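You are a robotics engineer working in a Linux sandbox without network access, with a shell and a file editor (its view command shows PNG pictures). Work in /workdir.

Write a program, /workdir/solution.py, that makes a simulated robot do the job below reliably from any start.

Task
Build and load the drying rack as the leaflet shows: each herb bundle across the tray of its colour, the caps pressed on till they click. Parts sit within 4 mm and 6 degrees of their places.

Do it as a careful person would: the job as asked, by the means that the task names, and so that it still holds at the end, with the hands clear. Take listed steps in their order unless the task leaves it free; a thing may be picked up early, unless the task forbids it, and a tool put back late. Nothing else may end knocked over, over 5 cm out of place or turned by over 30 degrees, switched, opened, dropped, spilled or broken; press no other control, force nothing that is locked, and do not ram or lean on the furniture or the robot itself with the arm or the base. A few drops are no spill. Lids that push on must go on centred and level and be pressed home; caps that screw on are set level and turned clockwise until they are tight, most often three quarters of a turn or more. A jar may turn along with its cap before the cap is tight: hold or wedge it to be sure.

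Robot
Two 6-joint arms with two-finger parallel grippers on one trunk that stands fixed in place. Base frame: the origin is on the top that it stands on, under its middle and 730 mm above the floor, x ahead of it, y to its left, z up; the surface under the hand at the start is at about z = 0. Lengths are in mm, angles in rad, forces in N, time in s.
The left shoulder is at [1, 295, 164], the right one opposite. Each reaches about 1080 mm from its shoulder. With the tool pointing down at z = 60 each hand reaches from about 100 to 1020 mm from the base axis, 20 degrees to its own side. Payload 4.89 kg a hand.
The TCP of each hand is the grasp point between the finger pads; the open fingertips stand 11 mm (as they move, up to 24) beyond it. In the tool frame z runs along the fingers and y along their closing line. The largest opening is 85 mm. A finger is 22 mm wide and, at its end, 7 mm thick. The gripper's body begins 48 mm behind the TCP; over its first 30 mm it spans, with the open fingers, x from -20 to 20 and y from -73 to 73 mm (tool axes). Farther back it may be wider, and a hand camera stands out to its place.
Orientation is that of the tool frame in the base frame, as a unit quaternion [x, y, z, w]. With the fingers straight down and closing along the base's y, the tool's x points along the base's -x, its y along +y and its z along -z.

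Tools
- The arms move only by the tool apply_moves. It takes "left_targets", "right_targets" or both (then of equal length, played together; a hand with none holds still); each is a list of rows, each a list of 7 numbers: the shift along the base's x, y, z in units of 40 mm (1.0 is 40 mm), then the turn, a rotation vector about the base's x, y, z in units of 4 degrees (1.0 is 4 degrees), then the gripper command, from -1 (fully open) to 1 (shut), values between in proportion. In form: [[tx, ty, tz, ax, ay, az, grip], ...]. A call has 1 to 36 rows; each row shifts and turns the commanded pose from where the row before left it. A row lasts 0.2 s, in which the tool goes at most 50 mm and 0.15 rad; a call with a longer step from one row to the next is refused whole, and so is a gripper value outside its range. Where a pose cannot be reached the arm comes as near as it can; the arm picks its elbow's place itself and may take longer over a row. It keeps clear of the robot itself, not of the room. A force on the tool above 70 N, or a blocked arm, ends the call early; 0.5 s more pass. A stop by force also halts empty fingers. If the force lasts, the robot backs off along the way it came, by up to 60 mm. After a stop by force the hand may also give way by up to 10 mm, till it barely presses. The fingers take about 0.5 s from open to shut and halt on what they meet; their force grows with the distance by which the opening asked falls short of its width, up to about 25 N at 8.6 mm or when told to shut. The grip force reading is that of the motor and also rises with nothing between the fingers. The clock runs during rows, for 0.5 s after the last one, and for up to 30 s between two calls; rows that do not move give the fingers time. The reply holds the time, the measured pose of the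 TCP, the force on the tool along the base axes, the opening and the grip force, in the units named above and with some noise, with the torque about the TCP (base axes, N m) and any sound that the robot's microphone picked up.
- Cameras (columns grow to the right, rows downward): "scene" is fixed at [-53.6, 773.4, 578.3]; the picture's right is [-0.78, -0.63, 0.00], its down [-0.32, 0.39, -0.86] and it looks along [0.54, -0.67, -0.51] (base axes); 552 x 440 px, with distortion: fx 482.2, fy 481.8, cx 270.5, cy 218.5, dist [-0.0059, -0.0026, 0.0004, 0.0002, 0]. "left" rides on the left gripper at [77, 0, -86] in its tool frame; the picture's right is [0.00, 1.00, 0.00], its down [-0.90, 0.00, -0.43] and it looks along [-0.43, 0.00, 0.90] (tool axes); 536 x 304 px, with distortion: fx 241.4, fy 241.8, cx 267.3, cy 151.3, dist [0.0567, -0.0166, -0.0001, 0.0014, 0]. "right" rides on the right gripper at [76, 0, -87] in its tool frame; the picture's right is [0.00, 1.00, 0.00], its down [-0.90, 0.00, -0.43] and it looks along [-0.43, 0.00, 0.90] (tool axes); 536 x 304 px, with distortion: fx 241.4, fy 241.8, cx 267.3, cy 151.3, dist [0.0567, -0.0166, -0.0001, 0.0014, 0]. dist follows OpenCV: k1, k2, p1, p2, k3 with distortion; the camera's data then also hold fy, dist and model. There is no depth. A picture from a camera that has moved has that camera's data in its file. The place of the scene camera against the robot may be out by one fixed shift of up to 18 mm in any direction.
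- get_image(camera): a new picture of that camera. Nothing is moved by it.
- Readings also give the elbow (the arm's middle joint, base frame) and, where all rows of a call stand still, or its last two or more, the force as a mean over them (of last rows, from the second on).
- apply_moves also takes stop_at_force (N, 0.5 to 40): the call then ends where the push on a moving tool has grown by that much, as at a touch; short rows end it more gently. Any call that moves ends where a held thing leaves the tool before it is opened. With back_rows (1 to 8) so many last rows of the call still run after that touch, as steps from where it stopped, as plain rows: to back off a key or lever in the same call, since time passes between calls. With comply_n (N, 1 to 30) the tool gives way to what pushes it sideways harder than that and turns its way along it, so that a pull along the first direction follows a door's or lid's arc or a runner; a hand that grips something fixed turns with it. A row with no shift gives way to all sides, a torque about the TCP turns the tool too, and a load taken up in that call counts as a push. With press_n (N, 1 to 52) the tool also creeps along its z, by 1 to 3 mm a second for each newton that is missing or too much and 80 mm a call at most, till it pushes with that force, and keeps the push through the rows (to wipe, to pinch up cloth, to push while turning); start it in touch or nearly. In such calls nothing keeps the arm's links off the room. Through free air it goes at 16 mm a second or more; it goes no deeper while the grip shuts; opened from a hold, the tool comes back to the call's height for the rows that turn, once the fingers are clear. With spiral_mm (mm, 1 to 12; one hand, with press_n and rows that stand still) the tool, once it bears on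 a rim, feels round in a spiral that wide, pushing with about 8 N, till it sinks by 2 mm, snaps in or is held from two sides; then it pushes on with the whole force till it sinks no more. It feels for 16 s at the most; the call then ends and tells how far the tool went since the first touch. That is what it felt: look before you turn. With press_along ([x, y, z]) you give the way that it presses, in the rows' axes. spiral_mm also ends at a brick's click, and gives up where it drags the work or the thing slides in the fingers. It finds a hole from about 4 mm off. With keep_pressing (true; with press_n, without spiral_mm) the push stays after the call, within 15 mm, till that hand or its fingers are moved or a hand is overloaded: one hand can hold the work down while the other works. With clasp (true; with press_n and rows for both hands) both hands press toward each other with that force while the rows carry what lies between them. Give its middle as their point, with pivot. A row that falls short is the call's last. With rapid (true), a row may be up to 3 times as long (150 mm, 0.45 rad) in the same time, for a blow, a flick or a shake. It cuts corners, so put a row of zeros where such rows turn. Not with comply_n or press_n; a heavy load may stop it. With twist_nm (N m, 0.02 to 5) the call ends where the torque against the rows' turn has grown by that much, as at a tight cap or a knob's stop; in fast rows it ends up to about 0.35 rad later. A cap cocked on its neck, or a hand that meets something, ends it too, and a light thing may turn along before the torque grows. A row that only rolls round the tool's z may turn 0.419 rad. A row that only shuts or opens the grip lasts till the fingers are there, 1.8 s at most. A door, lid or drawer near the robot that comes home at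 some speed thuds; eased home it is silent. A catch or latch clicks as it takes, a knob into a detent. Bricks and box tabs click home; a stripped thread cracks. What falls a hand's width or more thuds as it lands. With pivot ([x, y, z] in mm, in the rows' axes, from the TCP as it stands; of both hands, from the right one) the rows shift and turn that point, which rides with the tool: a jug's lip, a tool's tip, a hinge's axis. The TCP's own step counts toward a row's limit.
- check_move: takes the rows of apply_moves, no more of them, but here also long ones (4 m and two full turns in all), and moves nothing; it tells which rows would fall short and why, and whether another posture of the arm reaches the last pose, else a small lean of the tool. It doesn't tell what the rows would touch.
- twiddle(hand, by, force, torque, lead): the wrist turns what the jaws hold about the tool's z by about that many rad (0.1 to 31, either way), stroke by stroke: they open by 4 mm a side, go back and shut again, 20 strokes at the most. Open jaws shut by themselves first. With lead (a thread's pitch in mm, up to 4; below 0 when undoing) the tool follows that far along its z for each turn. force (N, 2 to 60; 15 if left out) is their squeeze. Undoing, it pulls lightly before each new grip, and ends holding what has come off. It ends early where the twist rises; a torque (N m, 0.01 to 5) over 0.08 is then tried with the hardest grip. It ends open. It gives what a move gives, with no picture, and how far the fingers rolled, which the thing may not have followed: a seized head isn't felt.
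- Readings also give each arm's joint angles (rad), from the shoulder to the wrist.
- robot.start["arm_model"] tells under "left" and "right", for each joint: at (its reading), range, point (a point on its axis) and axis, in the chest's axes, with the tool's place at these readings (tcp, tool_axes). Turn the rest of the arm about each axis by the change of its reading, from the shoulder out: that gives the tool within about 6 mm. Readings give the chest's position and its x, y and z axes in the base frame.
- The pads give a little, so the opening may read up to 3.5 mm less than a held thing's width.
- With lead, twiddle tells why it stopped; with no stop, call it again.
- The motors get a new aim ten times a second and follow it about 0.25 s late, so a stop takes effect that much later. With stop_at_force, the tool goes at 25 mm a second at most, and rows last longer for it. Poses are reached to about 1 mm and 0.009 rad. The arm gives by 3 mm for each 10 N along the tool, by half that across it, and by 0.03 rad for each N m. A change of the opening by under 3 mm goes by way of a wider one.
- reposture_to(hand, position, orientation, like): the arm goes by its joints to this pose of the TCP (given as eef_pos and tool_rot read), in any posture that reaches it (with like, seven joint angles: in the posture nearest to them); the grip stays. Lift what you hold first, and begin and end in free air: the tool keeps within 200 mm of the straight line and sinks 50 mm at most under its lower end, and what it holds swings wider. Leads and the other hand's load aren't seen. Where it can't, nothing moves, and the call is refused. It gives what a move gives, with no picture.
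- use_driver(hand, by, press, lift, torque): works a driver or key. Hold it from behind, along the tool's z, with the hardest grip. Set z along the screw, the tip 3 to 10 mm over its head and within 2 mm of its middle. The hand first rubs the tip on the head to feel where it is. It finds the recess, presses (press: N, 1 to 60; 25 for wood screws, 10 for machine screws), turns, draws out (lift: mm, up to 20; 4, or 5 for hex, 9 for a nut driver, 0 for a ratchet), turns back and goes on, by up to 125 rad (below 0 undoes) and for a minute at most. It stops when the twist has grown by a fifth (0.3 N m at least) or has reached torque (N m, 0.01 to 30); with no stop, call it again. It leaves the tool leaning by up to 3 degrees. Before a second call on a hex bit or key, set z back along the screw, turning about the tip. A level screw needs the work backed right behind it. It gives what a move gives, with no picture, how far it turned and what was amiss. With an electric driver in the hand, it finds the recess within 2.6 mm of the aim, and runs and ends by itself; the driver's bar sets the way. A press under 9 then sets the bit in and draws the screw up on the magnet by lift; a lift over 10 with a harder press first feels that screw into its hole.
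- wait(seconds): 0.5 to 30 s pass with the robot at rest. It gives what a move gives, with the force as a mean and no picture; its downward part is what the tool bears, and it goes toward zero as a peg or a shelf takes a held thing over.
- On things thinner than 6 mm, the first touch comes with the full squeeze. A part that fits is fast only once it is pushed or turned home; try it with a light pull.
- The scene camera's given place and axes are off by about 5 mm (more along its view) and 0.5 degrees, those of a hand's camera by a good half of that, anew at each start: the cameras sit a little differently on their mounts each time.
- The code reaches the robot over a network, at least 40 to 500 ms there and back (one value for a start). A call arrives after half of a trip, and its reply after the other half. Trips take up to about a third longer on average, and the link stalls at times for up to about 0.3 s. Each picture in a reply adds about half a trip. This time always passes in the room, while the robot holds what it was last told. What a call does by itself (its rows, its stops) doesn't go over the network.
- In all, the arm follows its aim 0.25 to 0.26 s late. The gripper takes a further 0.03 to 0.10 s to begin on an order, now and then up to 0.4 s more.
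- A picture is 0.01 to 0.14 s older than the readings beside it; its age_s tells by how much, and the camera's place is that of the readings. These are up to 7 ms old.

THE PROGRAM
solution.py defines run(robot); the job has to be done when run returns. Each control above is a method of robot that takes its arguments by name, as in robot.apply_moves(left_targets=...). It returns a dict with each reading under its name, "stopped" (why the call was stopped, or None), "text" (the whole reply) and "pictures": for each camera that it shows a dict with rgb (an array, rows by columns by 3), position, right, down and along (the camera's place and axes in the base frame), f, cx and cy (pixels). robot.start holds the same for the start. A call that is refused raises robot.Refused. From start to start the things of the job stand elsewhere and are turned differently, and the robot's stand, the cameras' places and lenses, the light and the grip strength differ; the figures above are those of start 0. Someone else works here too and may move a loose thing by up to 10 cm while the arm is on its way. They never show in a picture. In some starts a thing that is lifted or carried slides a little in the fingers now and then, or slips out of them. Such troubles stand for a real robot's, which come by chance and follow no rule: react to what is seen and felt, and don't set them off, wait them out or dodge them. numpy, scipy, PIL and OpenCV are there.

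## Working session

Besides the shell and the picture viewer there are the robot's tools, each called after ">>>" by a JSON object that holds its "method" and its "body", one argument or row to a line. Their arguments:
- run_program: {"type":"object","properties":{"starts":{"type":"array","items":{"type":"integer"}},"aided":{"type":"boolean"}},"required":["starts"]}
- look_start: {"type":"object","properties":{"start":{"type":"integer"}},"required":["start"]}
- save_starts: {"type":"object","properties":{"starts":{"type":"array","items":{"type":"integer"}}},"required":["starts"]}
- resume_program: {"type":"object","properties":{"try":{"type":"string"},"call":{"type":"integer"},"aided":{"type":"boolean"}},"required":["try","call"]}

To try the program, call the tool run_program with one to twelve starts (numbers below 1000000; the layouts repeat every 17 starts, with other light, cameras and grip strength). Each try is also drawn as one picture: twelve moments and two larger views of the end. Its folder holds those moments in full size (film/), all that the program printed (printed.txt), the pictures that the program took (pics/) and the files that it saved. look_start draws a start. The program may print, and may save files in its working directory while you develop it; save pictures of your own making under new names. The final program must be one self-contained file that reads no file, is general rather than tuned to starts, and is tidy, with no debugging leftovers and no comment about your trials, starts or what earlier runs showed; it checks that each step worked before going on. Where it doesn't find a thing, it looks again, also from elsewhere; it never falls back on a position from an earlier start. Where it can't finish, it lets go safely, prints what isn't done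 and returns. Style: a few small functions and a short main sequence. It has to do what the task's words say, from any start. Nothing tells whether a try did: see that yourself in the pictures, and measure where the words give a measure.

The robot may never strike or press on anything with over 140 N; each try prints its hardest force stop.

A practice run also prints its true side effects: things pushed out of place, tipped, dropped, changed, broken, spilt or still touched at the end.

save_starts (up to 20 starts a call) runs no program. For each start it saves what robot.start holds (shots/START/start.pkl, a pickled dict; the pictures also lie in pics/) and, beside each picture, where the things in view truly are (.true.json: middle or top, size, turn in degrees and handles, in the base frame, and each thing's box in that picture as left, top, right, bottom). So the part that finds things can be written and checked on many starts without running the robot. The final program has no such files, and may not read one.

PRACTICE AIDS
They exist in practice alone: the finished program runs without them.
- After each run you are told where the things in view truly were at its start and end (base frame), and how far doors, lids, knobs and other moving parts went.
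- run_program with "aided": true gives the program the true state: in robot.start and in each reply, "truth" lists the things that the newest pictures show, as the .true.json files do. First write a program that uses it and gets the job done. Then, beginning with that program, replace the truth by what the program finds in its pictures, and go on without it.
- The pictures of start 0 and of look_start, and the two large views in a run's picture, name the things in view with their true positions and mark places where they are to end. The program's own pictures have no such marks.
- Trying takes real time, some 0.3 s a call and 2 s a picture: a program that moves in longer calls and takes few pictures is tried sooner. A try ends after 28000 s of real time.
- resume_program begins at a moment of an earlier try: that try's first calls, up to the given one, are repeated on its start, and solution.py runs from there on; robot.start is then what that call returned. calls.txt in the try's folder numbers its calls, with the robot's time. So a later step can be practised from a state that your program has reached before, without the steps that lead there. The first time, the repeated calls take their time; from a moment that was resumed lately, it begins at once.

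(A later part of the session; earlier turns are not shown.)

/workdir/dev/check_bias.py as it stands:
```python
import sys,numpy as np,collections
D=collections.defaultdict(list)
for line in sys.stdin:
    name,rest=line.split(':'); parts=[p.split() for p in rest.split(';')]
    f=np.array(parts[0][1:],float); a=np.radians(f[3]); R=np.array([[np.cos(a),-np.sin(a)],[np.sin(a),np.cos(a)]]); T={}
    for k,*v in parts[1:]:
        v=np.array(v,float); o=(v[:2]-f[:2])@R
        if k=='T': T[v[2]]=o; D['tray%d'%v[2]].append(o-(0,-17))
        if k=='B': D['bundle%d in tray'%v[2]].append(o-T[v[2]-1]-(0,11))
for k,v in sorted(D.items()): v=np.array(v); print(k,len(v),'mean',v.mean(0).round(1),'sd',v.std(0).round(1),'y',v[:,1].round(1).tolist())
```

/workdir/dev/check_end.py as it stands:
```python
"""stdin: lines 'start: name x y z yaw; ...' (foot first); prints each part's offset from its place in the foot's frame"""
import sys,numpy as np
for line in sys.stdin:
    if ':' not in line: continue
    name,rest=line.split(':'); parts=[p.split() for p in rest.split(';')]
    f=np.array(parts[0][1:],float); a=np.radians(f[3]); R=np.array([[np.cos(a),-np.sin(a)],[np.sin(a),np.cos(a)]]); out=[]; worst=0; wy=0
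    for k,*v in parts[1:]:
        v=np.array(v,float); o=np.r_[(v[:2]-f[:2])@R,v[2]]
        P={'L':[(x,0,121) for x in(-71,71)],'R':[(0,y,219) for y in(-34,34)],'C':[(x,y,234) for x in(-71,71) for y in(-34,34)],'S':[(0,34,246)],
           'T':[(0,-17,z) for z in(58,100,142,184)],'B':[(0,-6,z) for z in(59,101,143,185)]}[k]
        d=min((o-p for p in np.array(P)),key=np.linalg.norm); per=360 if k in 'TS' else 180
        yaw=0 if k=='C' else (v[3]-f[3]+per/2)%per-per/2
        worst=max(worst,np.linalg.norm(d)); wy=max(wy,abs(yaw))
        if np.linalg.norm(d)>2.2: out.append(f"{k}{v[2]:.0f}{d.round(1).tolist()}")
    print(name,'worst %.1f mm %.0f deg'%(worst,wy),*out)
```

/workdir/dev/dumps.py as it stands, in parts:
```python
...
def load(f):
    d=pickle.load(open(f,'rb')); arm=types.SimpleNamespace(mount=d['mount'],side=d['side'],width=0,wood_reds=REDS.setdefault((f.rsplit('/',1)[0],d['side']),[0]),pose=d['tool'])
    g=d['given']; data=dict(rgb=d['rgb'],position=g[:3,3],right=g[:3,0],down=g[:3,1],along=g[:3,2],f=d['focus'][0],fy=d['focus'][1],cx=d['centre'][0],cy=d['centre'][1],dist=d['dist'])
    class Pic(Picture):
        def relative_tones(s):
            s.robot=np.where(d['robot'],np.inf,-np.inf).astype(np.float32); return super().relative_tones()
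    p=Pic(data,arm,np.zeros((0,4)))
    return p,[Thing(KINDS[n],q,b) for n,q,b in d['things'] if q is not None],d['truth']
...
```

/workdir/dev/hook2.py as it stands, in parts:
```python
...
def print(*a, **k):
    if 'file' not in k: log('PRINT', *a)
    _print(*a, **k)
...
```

>>> {"method": "run_program", "body": {
  "starts": [201,202,203,204,205,206,207,208,209,210,211,212]
}}

```text
start 201: the program ran to its end; ended at 1248 s after 728 calls; force stops 0; side effects: none; picture: runs/033_start201/film.png
truly, at the start (base frame, mm): rack foot middle [406.0, -62.0, 16.0], turned 173.0 degrees; ladder side middle [438.0, 137.0, 121.0], turned -90.0 degrees; top rail middle [558.0, 334.0, 6.0], turned 87.0 degrees; ladder side middle [438.0, 73.0, 121.0], turned -90.0 degrees; top rail middle [327.0, 321.0, 6.0], turned 94.0 degrees; green drying tray middle [215.0, -274.0, 12.0], turned 9.0 degrees; mint bundle middle [592.0, -358.0, 9.0], turned -8.0 degrees; yellow drying tray middle [193.0, 226.0, 12.0], turned 136.0 degrees; chamomile bundle middle [499.0, -316.0, 9.0], turned -87.0 degrees; rose bundle middle [379.0, -222.0, 9.0], turned -112.0 degrees; purple drying tray middle [199.0, -125.0, 12.0], turned 1.0 degrees; lavender bundle middle [483.0, -436.0, 9.0], turned 180.0 degrees; drying sign middle [438.0, 203.0, 54.0], turned 0.0 degrees; dowel cap middle [437.0, 35.0, 9.0], turned -103.0 degrees; dowel cap middle [503.0, -502.0, 9.0], turned -159.0 degrees; dowel cap middle [447.0, -199.0, 9.0], turned 148.0 degrees
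truly, at the end (base frame, mm): rack foot middle [406.0, -64.0, 16.0], turned 173.0 degrees; ladder side middle [335.0, -56.0, 121.0], turned -7.0 degrees; top rail middle [410.0, -31.0, 219.0], turned 174.0 degrees; ladder side middle [476.0, -73.0, 121.0], turned -7.0 degrees; top rail middle [402.0, -98.0, 219.0], turned 173.0 degrees; green drying tray middle [408.0, -46.0, 58.0], turned 173.0 degrees; mint bundle middle [407.0, -59.0, 59.0], turned 172.0 degrees; yellow drying tray middle [407.0, -47.0, 100.0], turned 173.0 degrees; chamomile bundle middle [406.0, -59.0, 101.0], turned -7.0 degrees; red drying tray middle [407.0, -48.0, 142.0], turned 174.0 degrees; rose bundle middle [405.0, -61.0, 143.0], turned -7.0 degrees; purple drying tray middle [407.0, -47.0, 184.0], turned 173.0 degrees; lavender bundle middle [406.0, -57.0, 185.0], turned 174.0 degrees; drying sign middle [402.0, -99.0, 246.0], turned 174.0 degrees; dowel cap middle [480.0, -39.0, 234.0], turned -62.0 degrees; dowel cap middle [472.0, -107.0, 234.0], turned -157.0 degrees
Trying again: the mint bundle is not where it was
The rack is built and loaded.

start 202: the program ran to its end; ended at 1290 s after 793 calls; force stops 0; side effects: none; picture: runs/033_start202/film.png
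truly, at the start (base frame, mm): rack foot middle [408.0, -76.0, 16.0], turned 82.0 degrees; ladder side middle [438.0, 137.0, 121.0], turned -90.0 degrees; top rail middle [193.0, 131.0, 6.0], turned -176.0 degrees; ladder side middle [438.0, 73.0, 121.0], turned -90.0 degrees; top rail middle [511.0, 343.0, 6.0], turned 166.0 degrees; green drying tray middle [240.0, -246.0, 12.0], turned -87.0 degrees; mint bundle middle [323.0, -397.0, 9.0], turned -83.0 degrees; yellow drying tray middle [189.0, 274.0, 12.0], turned -39.0 degrees; chamomile bundle middle [449.0, -305.0, 9.0], turned -99.0 degrees; red drying tray middle [259.0, -540.0, 12.0], turned 167.0 degrees; rose bundle middle [388.0, -295.0, 9.0], turned -90.0 degrees; purple drying tray middle [205.0, -13.0, 12.0], turned 32.0 degrees; lavender bundle middle [418.0, -543.0, 9.0], turned -134.0 degrees; drying sign middle [438.0, 203.0, 54.0], turned 0.0 degrees; dowel cap middle [443.0, -215.0, 9.0], turned -30.0 degrees; dowel cap middle [589.0, -381.0, 9.0], turned 77.0 degrees
truly, at the end (base frame, mm): rack foot middle [397.0, -70.0, 16.0], turned -36.0 degrees; ladder side middle [455.0, -111.0, 121.0], turned -36.0 degrees; top rail middle [378.0, -97.0, 219.0], turned 144.0 degrees; ladder side middle [340.0, -29.0, 121.0], turned -36.0 degrees; top rail middle [417.0, -43.0, 219.0], turned 144.0 degrees; green drying tray middle [386.0, -84.0, 58.0], turned -36.0 degrees; yellow drying tray middle [386.0, -84.0, 100.0], turned -36.0 degrees; red drying tray middle [387.0, -83.0, 142.0], turned -36.0 degrees; purple drying tray middle [387.0, -83.0, 184.0], turned -36.0 degrees; lavender bundle middle [395.0, -74.0, 185.0], turned 144.0 degrees; drying sign middle [418.0, -43.0, 246.0],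 turned -36.0 degrees; dowel cap middle [435.0, -138.0, 234.0], turned -7.0 degrees; dowel cap middle [475.0, -83.0, 234.0], turned 71.0 degrees; dowel cap middle [320.0, -56.0, 234.0], turned 153.0 degrees; dowel cap middle [360.0, -1.0, 234.0], turned 125.0 degrees
The rack is built and loaded.

start 203: the program ran to its end; ended at 1703 s after 978 calls; force stops 0; side effects: none; picture: runs/033_start203/film.png
truly, at the start (base frame, mm): rack foot middle [427.0, -24.0, 16.0], turned 91.0 degrees; ladder side middle [438.0, 187.0, 121.0], turned -90.0 degrees; top rail middle [514.0, 349.0, 6.0], turned 150.0 degrees; ladder side middle [438.0, 123.0, 121.0], turned -90.0 degrees; top rail middle [346.0, 373.0, 6.0], turned -48.0 degrees; green drying tray middle [241.0, -221.0, 12.0], turned 26.0 degrees; mint bundle middle [479.0, -368.0, 9.0], turned -89.0 degrees; yellow drying tray middle [280.0, 202.0, 12.0], turned -93.0 degrees; chamomile bundle middle [461.0, -228.0, 9.0], turned 106.0 degrees; red drying tray middle [203.0, -437.0, 12.0], turned 74.0 degrees; rose bundle middle [382.0, -240.0, 9.0], turned -85.0 degrees; purple drying tray middle [208.0, 1.0, 12.0], turned -80.0 degrees; lavender bundle middle [384.0, -456.0, 9.0], turned -72.0 degrees; drying sign middle [438.0, 253.0, 54.0], turned 0.0 degrees; dowel cap middle [408.0, -376.0, 9.0], turned -91.0 degrees; dowel cap middle [311.0, -444.0, 9.0], turned 73.0 degrees
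truly, at the end (base frame, mm): rack foot middle [399.0, -30.0, 16.0], turned 20.0 degrees; ladder side middle [466.0, -5.0, 121.0], turned -160.0 degrees; top rail middle [388.0, 3.0, 219.0], turned -160.0 degrees; ladder side middle [332.0, -53.0, 121.0], turned -160.0 degrees; top rail middle [411.0, -62.0, 219.0], turned 20.0 degrees; green drying tray middle [406.0, -46.0, 58.0], turned 19.0 degrees; yellow drying tray middle [405.0, -46.0, 100.0], turned 20.0 degrees; red drying tray middle [405.0, -45.0, 142.0], turned 20.0 degrees; purple drying tray middle [406.0, -44.0, 184.0], turned 20.0 degrees; lavender bundle middle [401.0, -32.0, 185.0], turned 20.0 degrees; drying sign middle [388.0, 4.0, 246.0], turned 20.0 degrees; dowel cap middle [320.0, -21.0, 234.0], turned -90.0 degrees; dowel cap middle [477.0, -37.0, 234.0], turned 78.0 degrees; dowel cap middle [442.0, 24.0, 234.0], turned 97.0 degrees; dowel cap middle [344.0, -85.0, 234.0], turned -79.0 degrees
Trying again: the left arm has no free way
Trying again: the fingers did not get the chamomile bundle
The rack is built and loaded.

start 204: the program ran to its end; ended at 1216 s after 747 calls; force stops 0; side effects: none; picture: runs/033_start204/film.png
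truly, at the start (base frame, mm): rack foot middle [437.0, -48.0, 16.0], turned 75.0 degrees; ladder side middle [438.0, 187.0, 121.0], turned -90.0 degrees; top rail middle [377.0, 424.0, 6.0], turned -94.0 degrees; ladder side middle [438.0, 123.0, 121.0], turned -90.0 degrees; top rail middle [619.0, 372.0, 6.0], turned -136.0 degrees; green drying tray middle [256.0, -213.0, 12.0], turned -171.0 degrees; mint bundle middle [454.0, -323.0, 9.0], turned 164.0 degrees; yellow drying tray middle [250.0, 349.0, 12.0], turned -171.0 degrees; chamomile bundle middle [628.0, -336.0, 9.0], turned 23.0 degrees; red drying tray middle [258.0, -484.0, 12.0], turned 48.0 degrees; rose bundle middle [410.0, -223.0, 9.0], turned 111.0 degrees; purple drying tray middle [197.0, -36.0, 12.0], turned -158.0 degrees; lavender bundle middle [565.0, -459.0, 9.0], turned -166.0 degrees; drying sign middle [438.0, 253.0, 54.0], turned 0.0 degrees; dowel cap middle [479.0, -263.0, 9.0], turned -155.0 degrees; dowel cap middle [326.0, -99.0, 9.0], turned -72.0 degrees
truly, at the end (base frame, mm): rack foot middle [413.0, -38.0, 16.0], turned -38.0 degrees; ladder side middle [469.0, -82.0, 121.0], turned -38.0 degrees; top rail middle [391.0, -65.0, 219.0], turned -38.0 degrees; ladder side middle [357.0, 6.0, 121.0], turned -38.0 degrees; top rail middle [435.0, -12.0, 219.0], turned 142.0 degrees; green drying tray middle [402.0, -52.0, 58.0], turned -38.0 degrees; yellow drying tray middle [402.0, -51.0, 100.0], turned -38.0 degrees; red drying tray middle [403.0, -51.0, 142.0], turned -38.0 degrees; purple drying tray middle [403.0, -52.0, 184.0], turned -38.0 degrees; lavender bundle middle [410.0, -42.0, 185.0], turned -37.0 degrees; drying sign middle [435.0, -13.0, 246.0],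 turned -38.0 degrees; dowel cap middle [336.0, -21.0, 234.0], turned -164.0 degrees; dowel cap middle [490.0, -55.0, 234.0], turned -71.0 degrees; dowel cap middle [379.0, 33.0, 234.0], turned 39.0 degrees; dowel cap middle [448.0, -109.0, 234.0], turned 80.0 degrees
The rack is built and loaded.

start 205: the program ran to its end; ended at 1287 s after 773 calls; force stops 0; side effects: none; picture: runs/033_start205/film.png
truly, at the start (base frame, mm): rack foot middle [374.0, -103.0, 16.0], turned -74.0 degrees; ladder side middle [438.0, 137.0, 121.0], turned -90.0 degrees; top rail middle [398.0, 321.0, 6.0], turned 82.0 degrees; ladder side middle [438.0, 73.0, 121.0], turned -90.0 degrees; top rail middle [545.0, 297.0, 6.0], turned 162.0 degrees; green drying tray middle [213.0, -250.0, 12.0], turned -90.0 degrees; mint bundle middle [445.0, -451.0, 9.0], turned -103.0 degrees; yellow drying tray middle [234.0, 214.0, 12.0], turned 57.0 degrees; chamomile bundle middle [481.0, -308.0, 9.0], turned -108.0 degrees; red drying tray middle [232.0, -484.0, 12.0], turned 14.0 degrees; rose bundle middle [325.0, -311.0, 9.0], turned 94.0 degrees; purple drying tray middle [173.0, -4.0, 12.0], turned -138.0 degrees; lavender bundle middle [560.0, -558.0, 9.0], turned -64.0 degrees; drying sign middle [438.0, 203.0, 54.0], turned 0.0 degrees; dowel cap middle [529.0, -465.0, 9.0], turned 122.0 degrees; dowel cap middle [362.0, -463.0, 9.0], turned -136.0 degrees
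truly, at the end (base frame, mm): rack foot middle [378.0, -101.0, 16.0], turned -75.0 degrees; ladder side middle [397.0, -170.0, 121.0], turned -75.0 degrees; top rail middle [345.0, -111.0, 219.0], turned 105.0 degrees; ladder side middle [360.0, -33.0, 121.0], turned -75.0 degrees; top rail middle [411.0, -92.0, 219.0], turned 105.0 degrees; green drying tray middle [362.0, -106.0, 58.0], turned -75.0 degrees; yellow drying tray middle [362.0, -105.0, 100.0], turned -75.0 degrees; chamomile bundle middle [373.0, -102.0, 101.0], turned -75.0 degrees; red drying tray middle [362.0, -106.0, 142.0], turned -75.0 degrees; rose bundle middle [373.0, -102.0, 143.0], turned 105.0 degrees; purple drying tray middle [363.0, -106.0, 184.0], turned -75.0 degrees; lavender bundle middle [373.0, -103.0, 185.0], turned -74.0 degrees; drying sign middle [411.0, -92.0, 246.0], turned -75.0 degrees; dowel cap middle [327.0, -42.0, 234.0], turned 130.0 degrees; dowel cap middle [430.0, -161.0, 234.0], turned -138.0 degrees; dowel cap middle [365.0, -179.0, 234.0], turned -49.0 degrees
Trying again: the top rail slipped out of the fingers
Trying again: the fingers did not get the top rail
The rack is built and loaded.

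start 206: the program ran to its end; ended at 1201 s after 718 calls; force stops 0; side effects: none; picture: runs/033_start206/film.png
truly, at the start (base frame, mm): rack foot middle [384.0, 33.0, 16.0], turned -95.0 degrees; ladder side middle [438.0, 237.0, 121.0], turned -90.0 degrees; top rail middle [390.0, 415.0, 6.0], turned -93.0 degrees; ladder side middle [438.0, 173.0, 121.0], turned -90.0 degrees; top rail middle [516.0, 466.0, 6.0], turned 89.0 degrees; green drying tray middle [214.0, -151.0, 12.0], turned -95.0 degrees; mint bundle middle [449.0, -484.0, 9.0], turned 170.0 degrees; yellow drying tray middle [238.0, 270.0, 12.0], turned 48.0 degrees; chamomile bundle middle [471.0, -173.0, 9.0], turned -97.0 degrees; red drying tray middle [226.0, -378.0, 12.0], turned 85.0 degrees; rose bundle middle [410.0, -386.0, 9.0], turned -100.0 degrees; purple drying tray middle [172.0, 44.0, 12.0], turned 115.0 degrees; lavender bundle middle [398.0, -205.0, 9.0], turned -70.0 degrees; drying sign middle [438.0, 303.0, 54.0], turned 0.0 degrees; dowel cap middle [681.0, -262.0, 9.0], turned -32.0 degrees; dowel cap middle [526.0, -183.0, 9.0], turned -54.0 degrees
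truly, at the end (base frame, mm): rack foot middle [390.0, 32.0, 16.0], turned -94.0 degrees; ladder side middle [386.0, -39.0, 121.0], turned -94.0 degrees; top rail middle [424.0, 29.0, 219.0], turned -94.0 degrees; ladder side middle [396.0, 103.0, 121.0], turned -94.0 degrees; top rail middle [357.0, 34.0, 219.0], turned 86.0 degrees; green drying tray middle [373.0, 34.0, 58.0], turned -94.0 degrees; yellow drying tray middle [374.0, 34.0, 100.0], turned -94.0 degrees; red drying tray middle [374.0, 33.0, 142.0], turned -94.0 degrees; purple drying tray middle [374.0, 33.0, 184.0], turned -94.0 degrees; lavender bundle middle [386.0, 33.0, 185.0], turned -94.0 degrees; drying sign middle [424.0, 30.0, 246.0], turned -94.0 degrees; dowel cap middle [430.0, 100.0, 234.0], turned 3.0 degrees; dowel cap middle [352.0, -36.0, 234.0], turned -40.0 degrees; dowel cap middle [420.0, -41.0, 234.0], turned 20.0 degrees; dowel cap middle [362.0, 105.0, 234.0], turned -164.0 degrees
The rack is built and loaded.

start 207: the program ran to its end; ended at 1114 s after 722 calls; force stops 0; side effects: none; picture: runs/033_start207/film.png
truly, at the start (base frame, mm): rack foot middle [305.0, 4.0, 16.0], turned 1.0 degrees; ladder side middle [438.0, 237.0, 121.0], turned -90.0 degrees; top rail middle [523.0, 410.0, 6.0], turned -87.0 degrees; ladder side middle [438.0, 173.0, 121.0], turned -90.0 degrees; top rail middle [418.0, 484.0, 6.0], turned -75.0 degrees; green drying tray middle [236.0, -190.0, 12.0], turned -102.0 degrees; mint bundle middle [629.0, -312.0, 9.0], turned -40.0 degrees; yellow drying tray middle [280.0, 414.0, 12.0], turned -90.0 degrees; chamomile bundle middle [478.0, -264.0, 9.0], turned 25.0 degrees; red drying tray middle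 [256.0, -404.0, 12.0], turned 69.0 degrees; rose bundle middle [470.0, 23.0, 9.0], turned -103.0 degrees; purple drying tray middle [108.0, 167.0, 12.0], turned -105.0 degrees; lavender bundle middle [443.0, -416.0, 9.0], turned 103.0 degrees; drying sign middle [438.0, 303.0, 54.0], turned 0.0 degrees; dowel cap middle [502.0, -85.0, 9.0], turned -156.0 degrees; dowel cap middle [581.0, -388.0, 9.0], turned -115.0 degrees
truly, at the end (base frame, mm): rack foot middle [305.0, 6.0, 16.0], turned 1.0 degrees; ladder side middle [376.0, 8.0, 121.0], turned -179.0 degrees; top rail middle [305.0, -28.0, 219.0], turned 1.0 degrees; ladder side middle [234.0, 6.0, 121.0], turned -179.0 degrees; top rail middle [304.0, 40.0, 219.0], turned 1.0 degrees; green drying tray middle [304.0, -11.0, 58.0], turned 1.0 degrees; yellow drying tray middle [304.0, -11.0, 100.0], turned 1.0 degrees; red drying tray middle [304.0, -11.0, 142.0], turned 1.0 degrees; purple drying tray middle [304.0, -11.0, 184.0], turned 0.0 degrees; lavender bundle middle [303.0, -1.0, 185.0], turned -180.0 degrees; drying sign middle [304.0, 39.0, 246.0], turned 1.0 degrees; dowel cap middle [376.0, -26.0, 234.0], turned -150.0 degrees; dowel cap middle [233.0, 40.0, 234.0], turned -112.0 degrees; dowel cap middle [234.0, -28.0, 234.0], turned -51.0 degrees; dowel cap middle [375.0, 42.0, 234.0], turned -78.0 degrees
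Trying again: the fingers did not get the mint bundle
The rack is built and loaded.

start 208: the program ran to its end; ended at 1704 s after 1057 calls; force stops 0; side effects: none; picture: runs/033_start208/film.png
truly, at the start (base frame, mm): rack foot middle [397.0, 29.0, 16.0], turned -86.0 degrees; ladder side middle [438.0, 237.0, 121.0], turned -90.0 degrees; top rail middle [489.0, 348.0, 6.0], turned 4.0 degrees; ladder side middle [438.0, 173.0, 121.0], turned -90.0 degrees; top rail middle [473.0, 454.0, 6.0], turned -134.0 degrees; green drying tray middle [148.0, -208.0, 12.0], turned 41.0 degrees; mint bundle middle [537.0, -257.0, 9.0], turned -176.0 degrees; yellow drying tray middle [275.0, 438.0, 12.0], turned 134.0 degrees; chamomile bundle middle [479.0, -160.0, 9.0], turned -100.0 degrees; red drying tray middle [215.0, -426.0, 12.0], turned 132.0 degrees; rose bundle middle [224.0, -65.0, 9.0], turned -12.0 degrees; purple drying tray middle [169.0, 157.0, 12.0], turned -43.0 degrees; lavender bundle middle [323.0, -181.0, 9.0], turned 80.0 degrees; drying sign middle [438.0, 303.0, 54.0], turned 0.0 degrees; dowel cap middle [613.0, -283.0, 9.0], turned -5.0 degrees; dowel cap middle [518.0, -351.0, 9.0], turned 50.0 degrees
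truly, at the end (base frame, mm): rack foot middle [399.0, 29.0, 16.0], turned -86.0 degrees; ladder side middle [404.0, -42.0, 121.0], turned -87.0 degrees; top rail middle [365.0, 27.0, 219.0], turned 94.0 degrees; ladder side middle [395.0, 100.0, 121.0], turned -87.0 degrees; top rail middle [433.0, 31.0, 219.0], turned -87.0 degrees; green drying tray middle [382.0, 28.0, 58.0], turned -86.0 degrees; yellow drying tray middle [383.0, 28.0, 100.0], turned -86.0 degrees; red drying tray middle [383.0, 27.0, 142.0], turned -86.0 degrees; purple drying tray middle [382.0, 28.0, 184.0], turned -87.0 degrees; lavender bundle middle [392.0, 29.0, 185.0], turned 93.0 degrees; drying sign middle [434.0, 30.0, 246.0], turned -86.0 degrees; dowel cap middle [429.0, 102.0, 234.0], turned -40.0 degrees; dowel cap middle [438.0, -40.0, 234.0], turned 62.0 degrees; dowel cap middle [370.0, -44.0, 234.0], turned -109.0 degrees; dowel cap middle [361.0, 98.0, 234.0], turned -19.0 degrees
Trying again: the cap slipped out of the fingers
Trying again: the cap is not where it was
Trying again: the cap is not where it was
The rack is built and loaded.

start 209: the program ran to its end; ended at 1559 s after 840 calls; force stops 0; side effects: none; picture: runs/033_start209/film.png
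truly, at the start (base frame, mm): rack foot middle [432.0, -99.0, 16.0], turned -96.0 degrees; ladder side middle [438.0, 137.0, 121.0], turned -90.0 degrees; top rail middle [583.0, 249.0, 6.0], turned 130.0 degrees; ladder side middle [438.0, 73.0, 121.0], turned -90.0 degrees; top rail middle [400.0, 382.0, 6.0], turned 97.0 degrees; green drying tray middle [248.0, -292.0, 12.0], turned -76.0 degrees; mint bundle middle [396.0, -435.0, 9.0], turned -87.0 degrees; yellow drying tray middle [279.0, 232.0, 12.0], turned 10.0 degrees; chamomile bundle middle [469.0, -271.0, 9.0], turned 8.0 degrees; red drying tray middle [242.0, -497.0, 12.0], turned 161.0 degrees; rose bundle middle [368.0, -290.0, 9.0], turned -86.0 degrees; purple drying tray middle [169.0, -48.0, 12.0], turned -23.0 degrees; lavender bundle middle [512.0, -425.0, 9.0], turned -157.0 degrees; drying sign middle [438.0, 203.0, 54.0], turned 0.0 degrees; dowel cap middle [626.0, -499.0, 9.0], turned -80.0 degrees; dowel cap middle [686.0, -345.0, 9.0], turned -48.0 degrees
truly, at the end (base frame, mm): rack foot middle [437.0, -99.0, 16.0], turned -96.0 degrees; ladder side middle [430.0, -170.0, 121.0], turned -96.0 degrees; top rail middle [402.0, -96.0, 219.0], turned 84.0 degrees; ladder side middle [444.0, -29.0, 121.0], turned -96.0 degrees; top rail middle [470.0, -103.0, 219.0], turned 84.0 degrees; green drying tray middle [419.0, -97.0, 58.0], turned -96.0 degrees; yellow drying tray middle [420.0, -97.0, 100.0], turned -96.0 degrees; red drying tray middle [420.0, -98.0, 142.0], turned -96.0 degrees; purple drying tray middle [421.0, -98.0, 184.0], turned -96.0 degrees; lavender bundle middle [432.0, -99.0, 185.0], turned 84.0 degrees; drying sign middle [470.0, -102.0, 246.0], turned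 -96.0 degrees; dowel cap middle [396.0, -166.0, 234.0], turned -61.0 degrees; dowel cap middle [464.0, -173.0, 234.0], turned -12.0 degrees; dowel cap middle [411.0, -25.0, 234.0], turned 105.0 degrees; dowel cap middle [478.0, -32.0, 234.0], turned 94.0 degrees
Trying again: the cap slipped out of the fingers
Trying again: the lavender bundle slipped out of the fingers
The rack is built and loaded.

start 210: the program ran to its end; ended at 2680 s after 1429 calls; force stops 0; side effects: none; picture: runs/033_start210/film.png
truly, at the start (base frame, mm): rack foot middle [429.0, -95.0, 16.0], turned 85.0 degrees; ladder side middle [438.0, 137.0, 121.0], turned -90.0 degrees; top rail middle [424.0, 329.0, 6.0], turned -103.0 degrees; ladder side middle [438.0, 73.0, 121.0], turned -90.0 degrees; top rail middle [592.0, 357.0, 6.0], turned 103.0 degrees; green drying tray middle [166.0, -199.0, 12.0], turned 81.0 degrees; mint bundle middle [347.0, -324.0, 9.0], turned 94.0 degrees; yellow drying tray middle [251.0, 374.0, 12.0], turned 52.0 degrees; chamomile bundle middle [425.0, -426.0, 9.0], turned -172.0 degrees; red drying tray middle [204.0, -516.0, 12.0], turned -93.0 degrees; purple drying tray middle [207.0, 49.0, 12.0], turned -139.0 degrees; lavender bundle middle [561.0, -538.0, 9.0], turned 74.0 degrees; drying sign middle [438.0, 203.0, 54.0], turned 0.0 degrees; dowel cap middle [299.0, -209.0, 9.0], turned -121.0 degrees; dowel cap middle [563.0, -327.0, 9.0], turned 24.0 degrees; dowel cap middle [507.0, -317.0, 9.0], turned -33.0 degrees
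truly, at the end (base frame, mm): rack foot middle [415.0, -76.0, 16.0], turned 2.0 degrees; ladder side middle [486.0, -73.0, 121.0], turned -178.0 degrees; top rail middle [414.0, -41.0, 219.0], turned -178.0 degrees; ladder side middle [344.0, -77.0, 121.0], turned -178.0 degrees; top rail middle [416.0, -109.0, 219.0], turned -178.0 degrees; green drying tray middle [416.0, -93.0, 58.0], turned 2.0 degrees; yellow drying tray middle [416.0, -93.0, 100.0], turned 2.0 degrees; red drying tray middle [417.0, -93.0, 142.0], turned 1.0 degrees; rose bundle middle [417.0, -80.0, 143.0], turned 1.0 degrees; purple drying tray middle [287.0, -245.0, 12.0], turned -84.0 degrees; lavender bundle middle [286.0, -259.0, 19.0], turned 91.0 degrees; drying sign middle [438.0, 203.0, 54.0], turned 0.0 degrees; dowel cap middle [345.0, -111.0, 234.0], turned -112.0 degrees; dowel cap middle [487.0, -107.0, 234.0], turned -1.0 degrees; dowel cap middle [343.0, -43.0, 234.0], turned 12.0 degrees; dowel cap middle [485.0, -39.0, 234.0], turned -22.0 degrees
Trying again: the yellow tray slipped out of the fingers
Trying again: the chamomile bundle is not where it was
Trying again: the purple tray slipped out of the fingers
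Trying again: the purple tray slipped out of the fingers
Trying again: the lavender bundle slipped out of the fingers
Trying again: the lavender bundle is not where it was
Trying again: the lavender bundle is not where it was
Trying again: the lavender bundle is not where it was
Trying again: the lavender bundle is not where it was
Not finished, because the lavender bundle is not where it was. Not in place: purple tray, lavender bundle, sign.

start 211: the program ran to its end; ended at 1589 s after 820 calls; force stops 0; side effects: none; picture: runs/033_start211/film.png
truly, at the start (base frame, mm): rack foot middle [415.0, 36.0, 16.0], turned -96.0 degrees; ladder side middle [438.0, 237.0, 121.0], turned -90.0 degrees; top rail middle [379.0, 385.0, 6.0], turned -93.0 degrees; ladder side middle [438.0, 173.0, 121.0], turned -90.0 degrees; top rail middle [596.0, 438.0, 6.0], turned -84.0 degrees; green drying tray middle [227.0, -256.0, 12.0], turned 159.0 degrees; mint bundle middle [373.0, -413.0, 9.0], turned 91.0 degrees; yellow drying tray middle [280.0, 380.0, 12.0], turned -98.0 degrees; chamomile bundle middle [243.0, 70.0, 9.0], turned -180.0 degrees; rose bundle middle [406.0, -171.0, 9.0], turned -13.0 degrees; purple drying tray middle [201.0, 197.0, 12.0], turned -14.0 degrees; lavender bundle middle [479.0, -372.0, 9.0], turned 92.0 degrees; drying sign middle [438.0, 303.0, 54.0], turned 0.0 degrees; dowel cap middle [435.0, -234.0, 9.0], turned 62.0 degrees; dowel cap middle [268.0, -145.0, 9.0], turned -96.0 degrees; dowel cap middle [237.0, -4.0, 9.0], turned -47.0 degrees
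truly, at the end (base frame, mm): rack foot middle [418.0, 36.0, 16.0], turned -96.0 degrees; ladder side middle [411.0, -35.0, 121.0], turned -96.0 degrees; top rail middle [384.0, 39.0, 219.0], turned -96.0 degrees; ladder side middle [426.0, 106.0, 121.0], turned -96.0 degrees; top rail middle [452.0, 32.0, 219.0], turned -96.0 degrees; green drying tray middle [400.0, 36.0, 58.0], turned -96.0 degrees; yellow drying tray middle [401.0, 36.0, 100.0], turned -96.0 degrees; red drying tray middle [402.0, 37.0, 142.0], turned -96.0 degrees; purple drying tray middle [401.0, 37.0, 184.0], turned -96.0 degrees; lavender bundle middle [411.0, 36.0, 185.0], turned 83.0 degrees; drying sign middle [453.0, 31.0, 246.0], turned -96.0 degrees; dowel cap middle [445.0, -38.0, 234.0], turned 71.0 degrees; dowel cap middle [392.0, 109.0, 234.0], turned -82.0 degrees; dowel cap middle [377.0, -31.0, 234.0], turned -53.0 degrees; dowel cap middle [459.0, 102.0, 234.0], turned -72.0 degrees
Trying again: the top rail slipped out of the fingers
Trying again: the cap slipped out of the fingers
The rack is built and loaded.

start 212: the program ran to its end; ended at 1409 s after 842 calls; force stops 0; side effects: none; picture: runs/033_start212/film.png
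truly, at the start (base frame, mm): rack foot middle [393.0, 45.0, 16.0], turned 1.0 degrees; ladder side middle [438.0, 237.0, 121.0], turned -90.0 degrees; top rail middle [349.0, 402.0, 6.0], turned -95.0 degrees; ladder side middle [438.0, 173.0, 121.0], turned -90.0 degrees; top rail middle [493.0, 425.0, 6.0], turned 114.0 degrees; green drying tray middle [179.0, -28.0, 12.0], turned 107.0 degrees; mint bundle middle [348.0, -336.0, 9.0], turned -96.0 degrees; yellow drying tray middle [216.0, 467.0, 12.0], turned -58.0 degrees; chamomile bundle middle [438.0, -188.0, 9.0], turned -111.0 degrees; red drying tray middle [209.0, -275.0, 12.0], turned -59.0 degrees; rose bundle middle [451.0, -71.0, 9.0], turned 32.0 degrees; purple drying tray middle [270.0, 207.0, 12.0], turned -91.0 degrees; lavender bundle middle [436.0, -333.0, 9.0], turned -78.0 degrees; drying sign middle [438.0, 303.0, 54.0], turned 0.0 degrees; dowel cap middle [657.0, -286.0, 9.0], turned -109.0 degrees; dowel cap middle [542.0, -341.0, 9.0], turned 168.0 degrees
truly, at the end (base frame, mm): rack foot middle [393.0, 48.0, 16.0], turned 1.0 degrees; ladder side middle [464.0, 50.0, 121.0], turned -178.0 degrees; top rail middle [392.0, 82.0, 219.0], turned -179.0 degrees; ladder side middle [322.0, 47.0, 121.0], turned -179.0 degrees; top rail middle [394.0, 14.0, 219.0], turned -179.0 degrees; green drying tray middle [393.0, 30.0, 58.0], turned 1.0 degrees; mint bundle middle [393.0, 42.0, 59.0], turned -178.0 degrees; yellow drying tray middle [392.0, 32.0, 100.0], turned 2.0 degrees; chamomile bundle middle [393.0, 43.0, 101.0], turned 1.0 degrees; red drying tray middle [392.0, 32.0, 142.0], turned 2.0 degrees; rose bundle middle [391.0, 43.0, 143.0], turned 2.0 degrees; purple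 drying tray middle [392.0, 31.0, 184.0], turned 1.0 degrees; lavender bundle middle [392.0, 41.0, 185.0], turned 1.0 degrees; drying sign middle [393.0, 82.0, 246.0], turned 2.0 degrees; dowel cap middle [321.0, 81.0, 234.0], turned -122.0 degrees; dowel cap middle [463.0, 84.0, 234.0], turned -178.0 degrees
Trying again: the fingers did not get the green tray
Trying again: the rose bundle is not where it was
The rack is built and loaded.
```

```bash
cd /workdir/dev; cat > /tmp/e033.txt <<'E'
201: F 406 -64 16 173; L 335 -56 121 -7; R 410 -31 219 174; L 476 -73 121 -7; R 402 -98 219 173; T 408 -46 58 173; B 407 -59 59 172; T 407 -47 100 173; B 406 -59 101 -7; T 407 -48 142 174; B 405 -61 143 -7; T 407 -47 184 173; B 406 -57 185 174; S 402 -99 246 174; C 480 -39 234 0; C 472 -107 234 0
202: F 397 -70 16 -36; L 455 -111 121 -36; R 378 -97 219 144; L 340 -29 121 -36; R 417 -43 219 144; T 386 -84 58 -36; T 386 -84 100 -36; T 387 -83 142 -36; T 387 -83 184 -36; B 395 -74 185 144; S 418 -43 246 -36; C 435 -138 234 0; C 475 -83 234 0; C 320 -56 234 0; C 360 -1 234 0
203: F 399 -30 16 20; L 466 -5 121 -160; R 388 3 219 -160; L 332 -53 121 -160; R 411 -62 219 20; T 406 -46 58 19; T 405 -46 100 20; T 405 -45 142 20; T 406 -44 184 20; B 401 -32 185 20; S 388 4 246 20; C 320 -21 234 0; C 477 -37 234 0; C 442 24 234 0; C 344 -85 234 0
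204: F 413 -38 16 -38; L 469 -82 121 -38; R 391 -65 219 -38; L 357 6 121 -38; R 435 -12 219 142; T 402 -52 58 -38; T 402 -51 100 -38; T 403 -51 142 -38; T 403 -52 184 -38; B 410 -42 185 -37; S 435 -13 246 -38; C 336 -21 234 0; C 490 -55 234 0; C 379 33 234 0; C 448 -109 234 0
205: F 378 -101 16 -75; L 397 -170 121 -75; R 345 -111 219 105; L 360 -33 121 -75; R 411 -92 219 105; T 362 -106 58 -75; T 362 -105 100 -75; B 373 -102 101 -75; T 362 -106 142 -75; B 373 -102 143 105; T 363 -106 184 -75; B 373 -103 185 -74; S 411 -92 246 -75; C 327 -42 234 0; C 430 -161 234 0; C 365 -179 234 0
206: F 390 32 16 -94; L 386 -39 121 -94; R 424 29 219 -94; L 396 103 121 -94; R 357 34 219 86; T 373 34 58 -94; T 374 34 100 -94; T 374 33 142 -94; T 374 33 184 -94; B 386 33 185 -94; S 424 30 246 -94; C 430 100 234 0; C 352 -36 234 0; C 420 -41 234 0; C 362 105 234 0
207: F 305 6 16 1; L 376 8 121 -179; R 305 -28 219 1; L 234 6 121 -179; R 304 40 219 1; T 304 -11 58 1; T 304 -11 100 1; T 304 -11 142 1; T 304 -11 184 0; B 303 -1 185 -180; S 304 39 246 1; C 376 -26 234 0; C 233 40 234 0; C 234 -28 234 0; C 375 42 234 0
208: F 399 29 16 -86; L 404 -42 121 -87; R 365 27 219 94; L 395 100 121 -87; R 433 31 219 -87; T 382 28 58 -86; T 383 28 100 -86; T 383 27 142 -86; T 382 28 184 -87; B 392 29 185 93; S 434 30 246 -86; C 429 102 234 0; C 438 -40 234 0; C 370 -44 234 0; C 361 98 234 0
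209: F 437 -99 16 -96; L 430 -170 121 -96; R 402 -96 219 84; L 444 -29 121 -96; R 470 -103 219 84; T 419 -97 58 -96; T 420 -97 100 -96; T 420 -98 142 -96; T 421 -98 184 -96; B 432 -99 185 84; S 470 -102 246 -96; C 396 -166 234 0; C 464 -173 234 0; C 411 -25 234 0; C 478 -32 234 0
211: F 418 36 16 -96; L 411 -35 121 -96; R 384 39 219 -96; L 426 106 121 -96; R 452 32 219 -96; T 400 36 58 -96; T 401 36 100 -96; T 402 37 142 -96; T 401 37 184 -96; B 411 36 185 83; S 453 31 246 -96; C 445 -38 234 0; C 392 109 234 0; C 377 -31 234 0; C 459 102 234 0
212: F 393 48 16 1; L 464 50 121 -178; R 392 82 219 -179; L 322 47 121 -179; R 394 14 219 -179; T 393 30 58 1; B 393 42 59 -178; T 392 32 100 2; B 393 43 101 1; T 392 32 142 2; B 391 43 143 2; T 392 31 184 1; B 392 41 185 1; S 393 82 246 2; C 321 81 234 0; C 463 84 234 0
E
python3 check_end.py < /tmp/e033.txt; python3 check_bias.py < /tmp/e033.txt; cd ../runs/033_start210; ls; ls pics | wc -l; cat printed.txt; head -3 calls.txt
```

```text
201 worst 3.4 mm 1 deg B143[1.4, 3.1, 0.0]
202 worst 1.7 mm 0 deg
203 worst 12.3 mm 1 deg T184[1.8, 1.5, 0.0] B185[1.2, 3.4, 0.0] C234[-12.1, 2.0, 0.0]
204 worst 2.1 mm 1 deg
205 worst 1.6 mm 1 deg
206 worst 2.1 mm 0 deg
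207 worst 2.3 mm 1 deg B185[-2.1, -1.0, 0.0]
208 worst 1.7 mm 1 deg
209 worst 1.3 mm 0 deg
211 worst 2.1 mm 1 deg
212 worst 2.3 mm 1 deg B143[-2.1, 1.0, 0.0]
bundle101 in tray 3 mean [0.2 0.5] sd [0.7 0.4] y [1.0, 0.4, -0.0]
bundle143 in tray 3 mean [-0.5  0.9] sd [0.6 0.9] y [2.1, 0.7, 0.0]
bundle185 in tray 11 mean [-0.2 -0. ] sd [0.5 1.1] y [-1.0, 1.0, 2.0, 1.2, -0.6, 1.0, -1.0, -1.0, 0.0, -1.0, -1.0]
bundle59 in tray 2 mean [-0.2  1.5] sd [0.4 0.5] y [2.0, 1.0]
tray100 11 mean [-0.2  0.2] sd [0.9 0.5] y [0.0, -0.8, -0.1, -0.0, 0.5, 0.9, 0.0, 1.0, -0.1, 0.1, 1.0]
tray142 11 mean [0.2 0.7] sd [0.8 0.4] y [1.0, 0.6, 0.9, 0.6, 0.3, 1.0, 0.0, 0.9, -0.0, 1.0, 1.0]
tray184 11 mean [0.3 0.5] sd [0.9 0.6] y [0.0, 0.6, 1.5, -0.2, 1.2, 1.0, 0.0, -0.0, 1.0, -0.0, 0.0]
tray58 11 mean [ 0.  -0.5] sd [0.9 0.5] y [-1.1, -0.8, -0.4, -0.8, 0.3, -0.1, 0.0, -0.0, -1.1, -0.9, -1.0]
calls.txt
film
film.png
pics
printed.txt
solution.py
508
Trying again: the yellow tray slipped out of the fingers
Trying again: the chamomile bundle is not where it was
Trying again: the purple tray slipped out of the fingers
Trying again: the purple tray slipped out of the fingers
Trying again: the lavender bundle slipped out of the fingers
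Trying again: the lavender bundle is not where it was
Trying again: the lavender bundle is not where it was
Trying again: the lavender bundle is not where it was
Trying again: the lavender bundle is not where it was
Not finished, because the lavender bundle is not where it was. Not in place: purple tray, lavender bundle, sign.
1 2.5 s apply_moves
2 4.4 s apply_moves
3 4.8 s check_move
```

View /workdir/runs/033_start210/film.png

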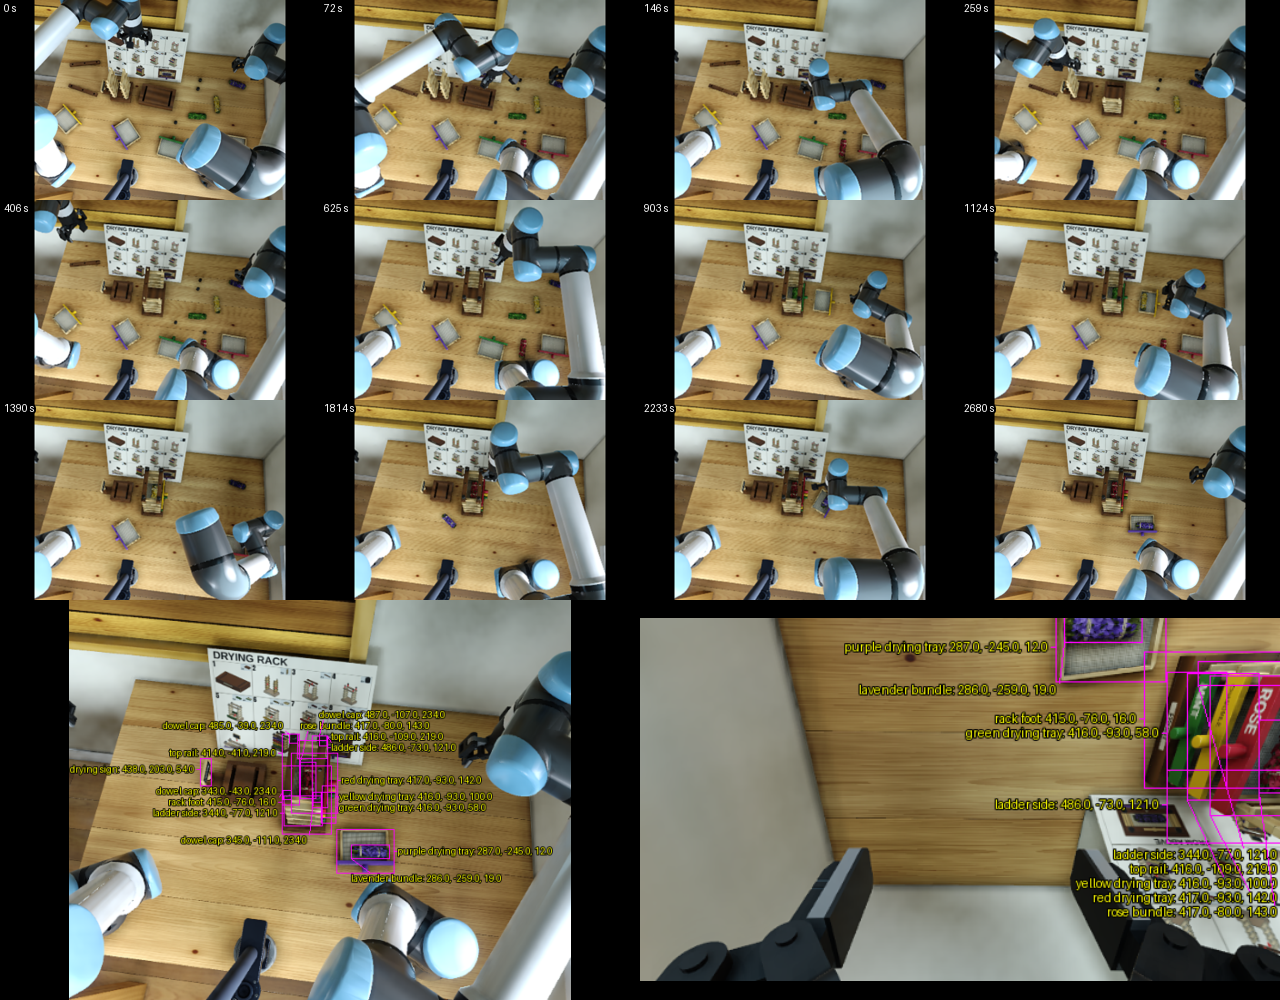

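```bash
cd /workdir/runs; python3 - <<'E'
import cv2, numpy as np, glob, json, os
def pics(run):
    gets=[(int(l.split()[0]),l.split()[1]) for l in open(run+'/calls.txt') if 'get_image' in l]
    fs=sorted((f for f in glob.glob(run+'/pics/*.png') if not os.path.basename(f).startswith('000')),key=lambda f:int(os.path.basename(f).split('_')[0]))
    return [(c,t,f,json.load(open(f[:-3]+'json'))) for (c,t),f in zip(gets,fs)]
P=pics('033_start203')
# pictures taken with the camera high over the rack, just after a low one
sel=[i for i,(c,t,f,d) in enumerate(P) if i and P[i-1][3]['position'][2]<140 and 330<d['position'][2]<400 and np.hypot(d['position'][0]-399,d['position'][1]+30)<190]
print([(P[i][0],P[i][1],np.round(P[i][3]['position'])) for i in sel])
ims=[]
for i in sel[:8]:
    if len(ims)<12:
        pass
cap=[i for i in sel][2:6]
for i in cap:
    for j in (i-2,i-1,i):
        im=cv2.imread(P[j][2]); cv2.putText(im,f'{P[j][0]}',(5,20),0,.7,(255,255,255),2); ims.append(im)
cv2.imwrite('/tmp/m1.png',np.vstack([np.hstack(ims[k:k+3]) for k in range(0,len(ims),3)]))
P=pics('033_start210')
low=[i for i,(c,t,f,d) in enumerate(P) if d['position'][2]<215 and float(t)>2100]
print([(P[i][0],P[i][1],np.round(P[i][3]['position'])) for i in low])
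ims=[]
for j in low[-9:]:
    im=cv2.imread(P[j][2]); cv2.putText(im,f'{P[j][0]}',(5,20),0,.7,(255,255,255),2); ims.append(im)
while len(ims)%3: ims.append(ims[0]*0)
cv2.imwrite('/tmp/m2.png',np.vstack([np.hstack(ims[k:k+3]) for k in range(0,len(ims),3)]))
E
```

```text
[(148, '306.2', array([461.,  25., 362.])), (177, '361.7', array([484., -39., 361.])), (209, '430.9', array([395.,   1., 363.])), (238, '478.2', array([384.,  -0., 363.])), (279, '541.9', array([ 274., -114.,  365.])), (308, '588.9', array([430., -57., 380.]))]
[(1196, '2214.7', array([ 310., -265.,  171.])), (1199, '2219.8', array([ 438., -393.,  172.])), (1202, '2224.0', array([ 547., -330.,  172.])), (1206, '2234.9', array([ 437., -181.,  200.])), (1210, '2247.8', array([ 542., -254.,  166.])), (1227, '2279.9', array([ 500., -296.,  192.])), (1259, '2347.6', array([ 337., -184.,  186.])), (1278, '2381.4', array([ 282., -357.,  186.])), (1310, '2444.0', array([ 407., -336.,  189.])), (1326, '2474.6', array([ 443., -409.,  205.])), (1358, '2537.3', array([ 350., -349.,  186.])), (1377, '2571.6', array([ 342., -568.,  166.])), (1409, '2638.1', array([ 523., -268.,  187.])), (1426, '2672.1', array([ 422., -284.,  205.]))]
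```

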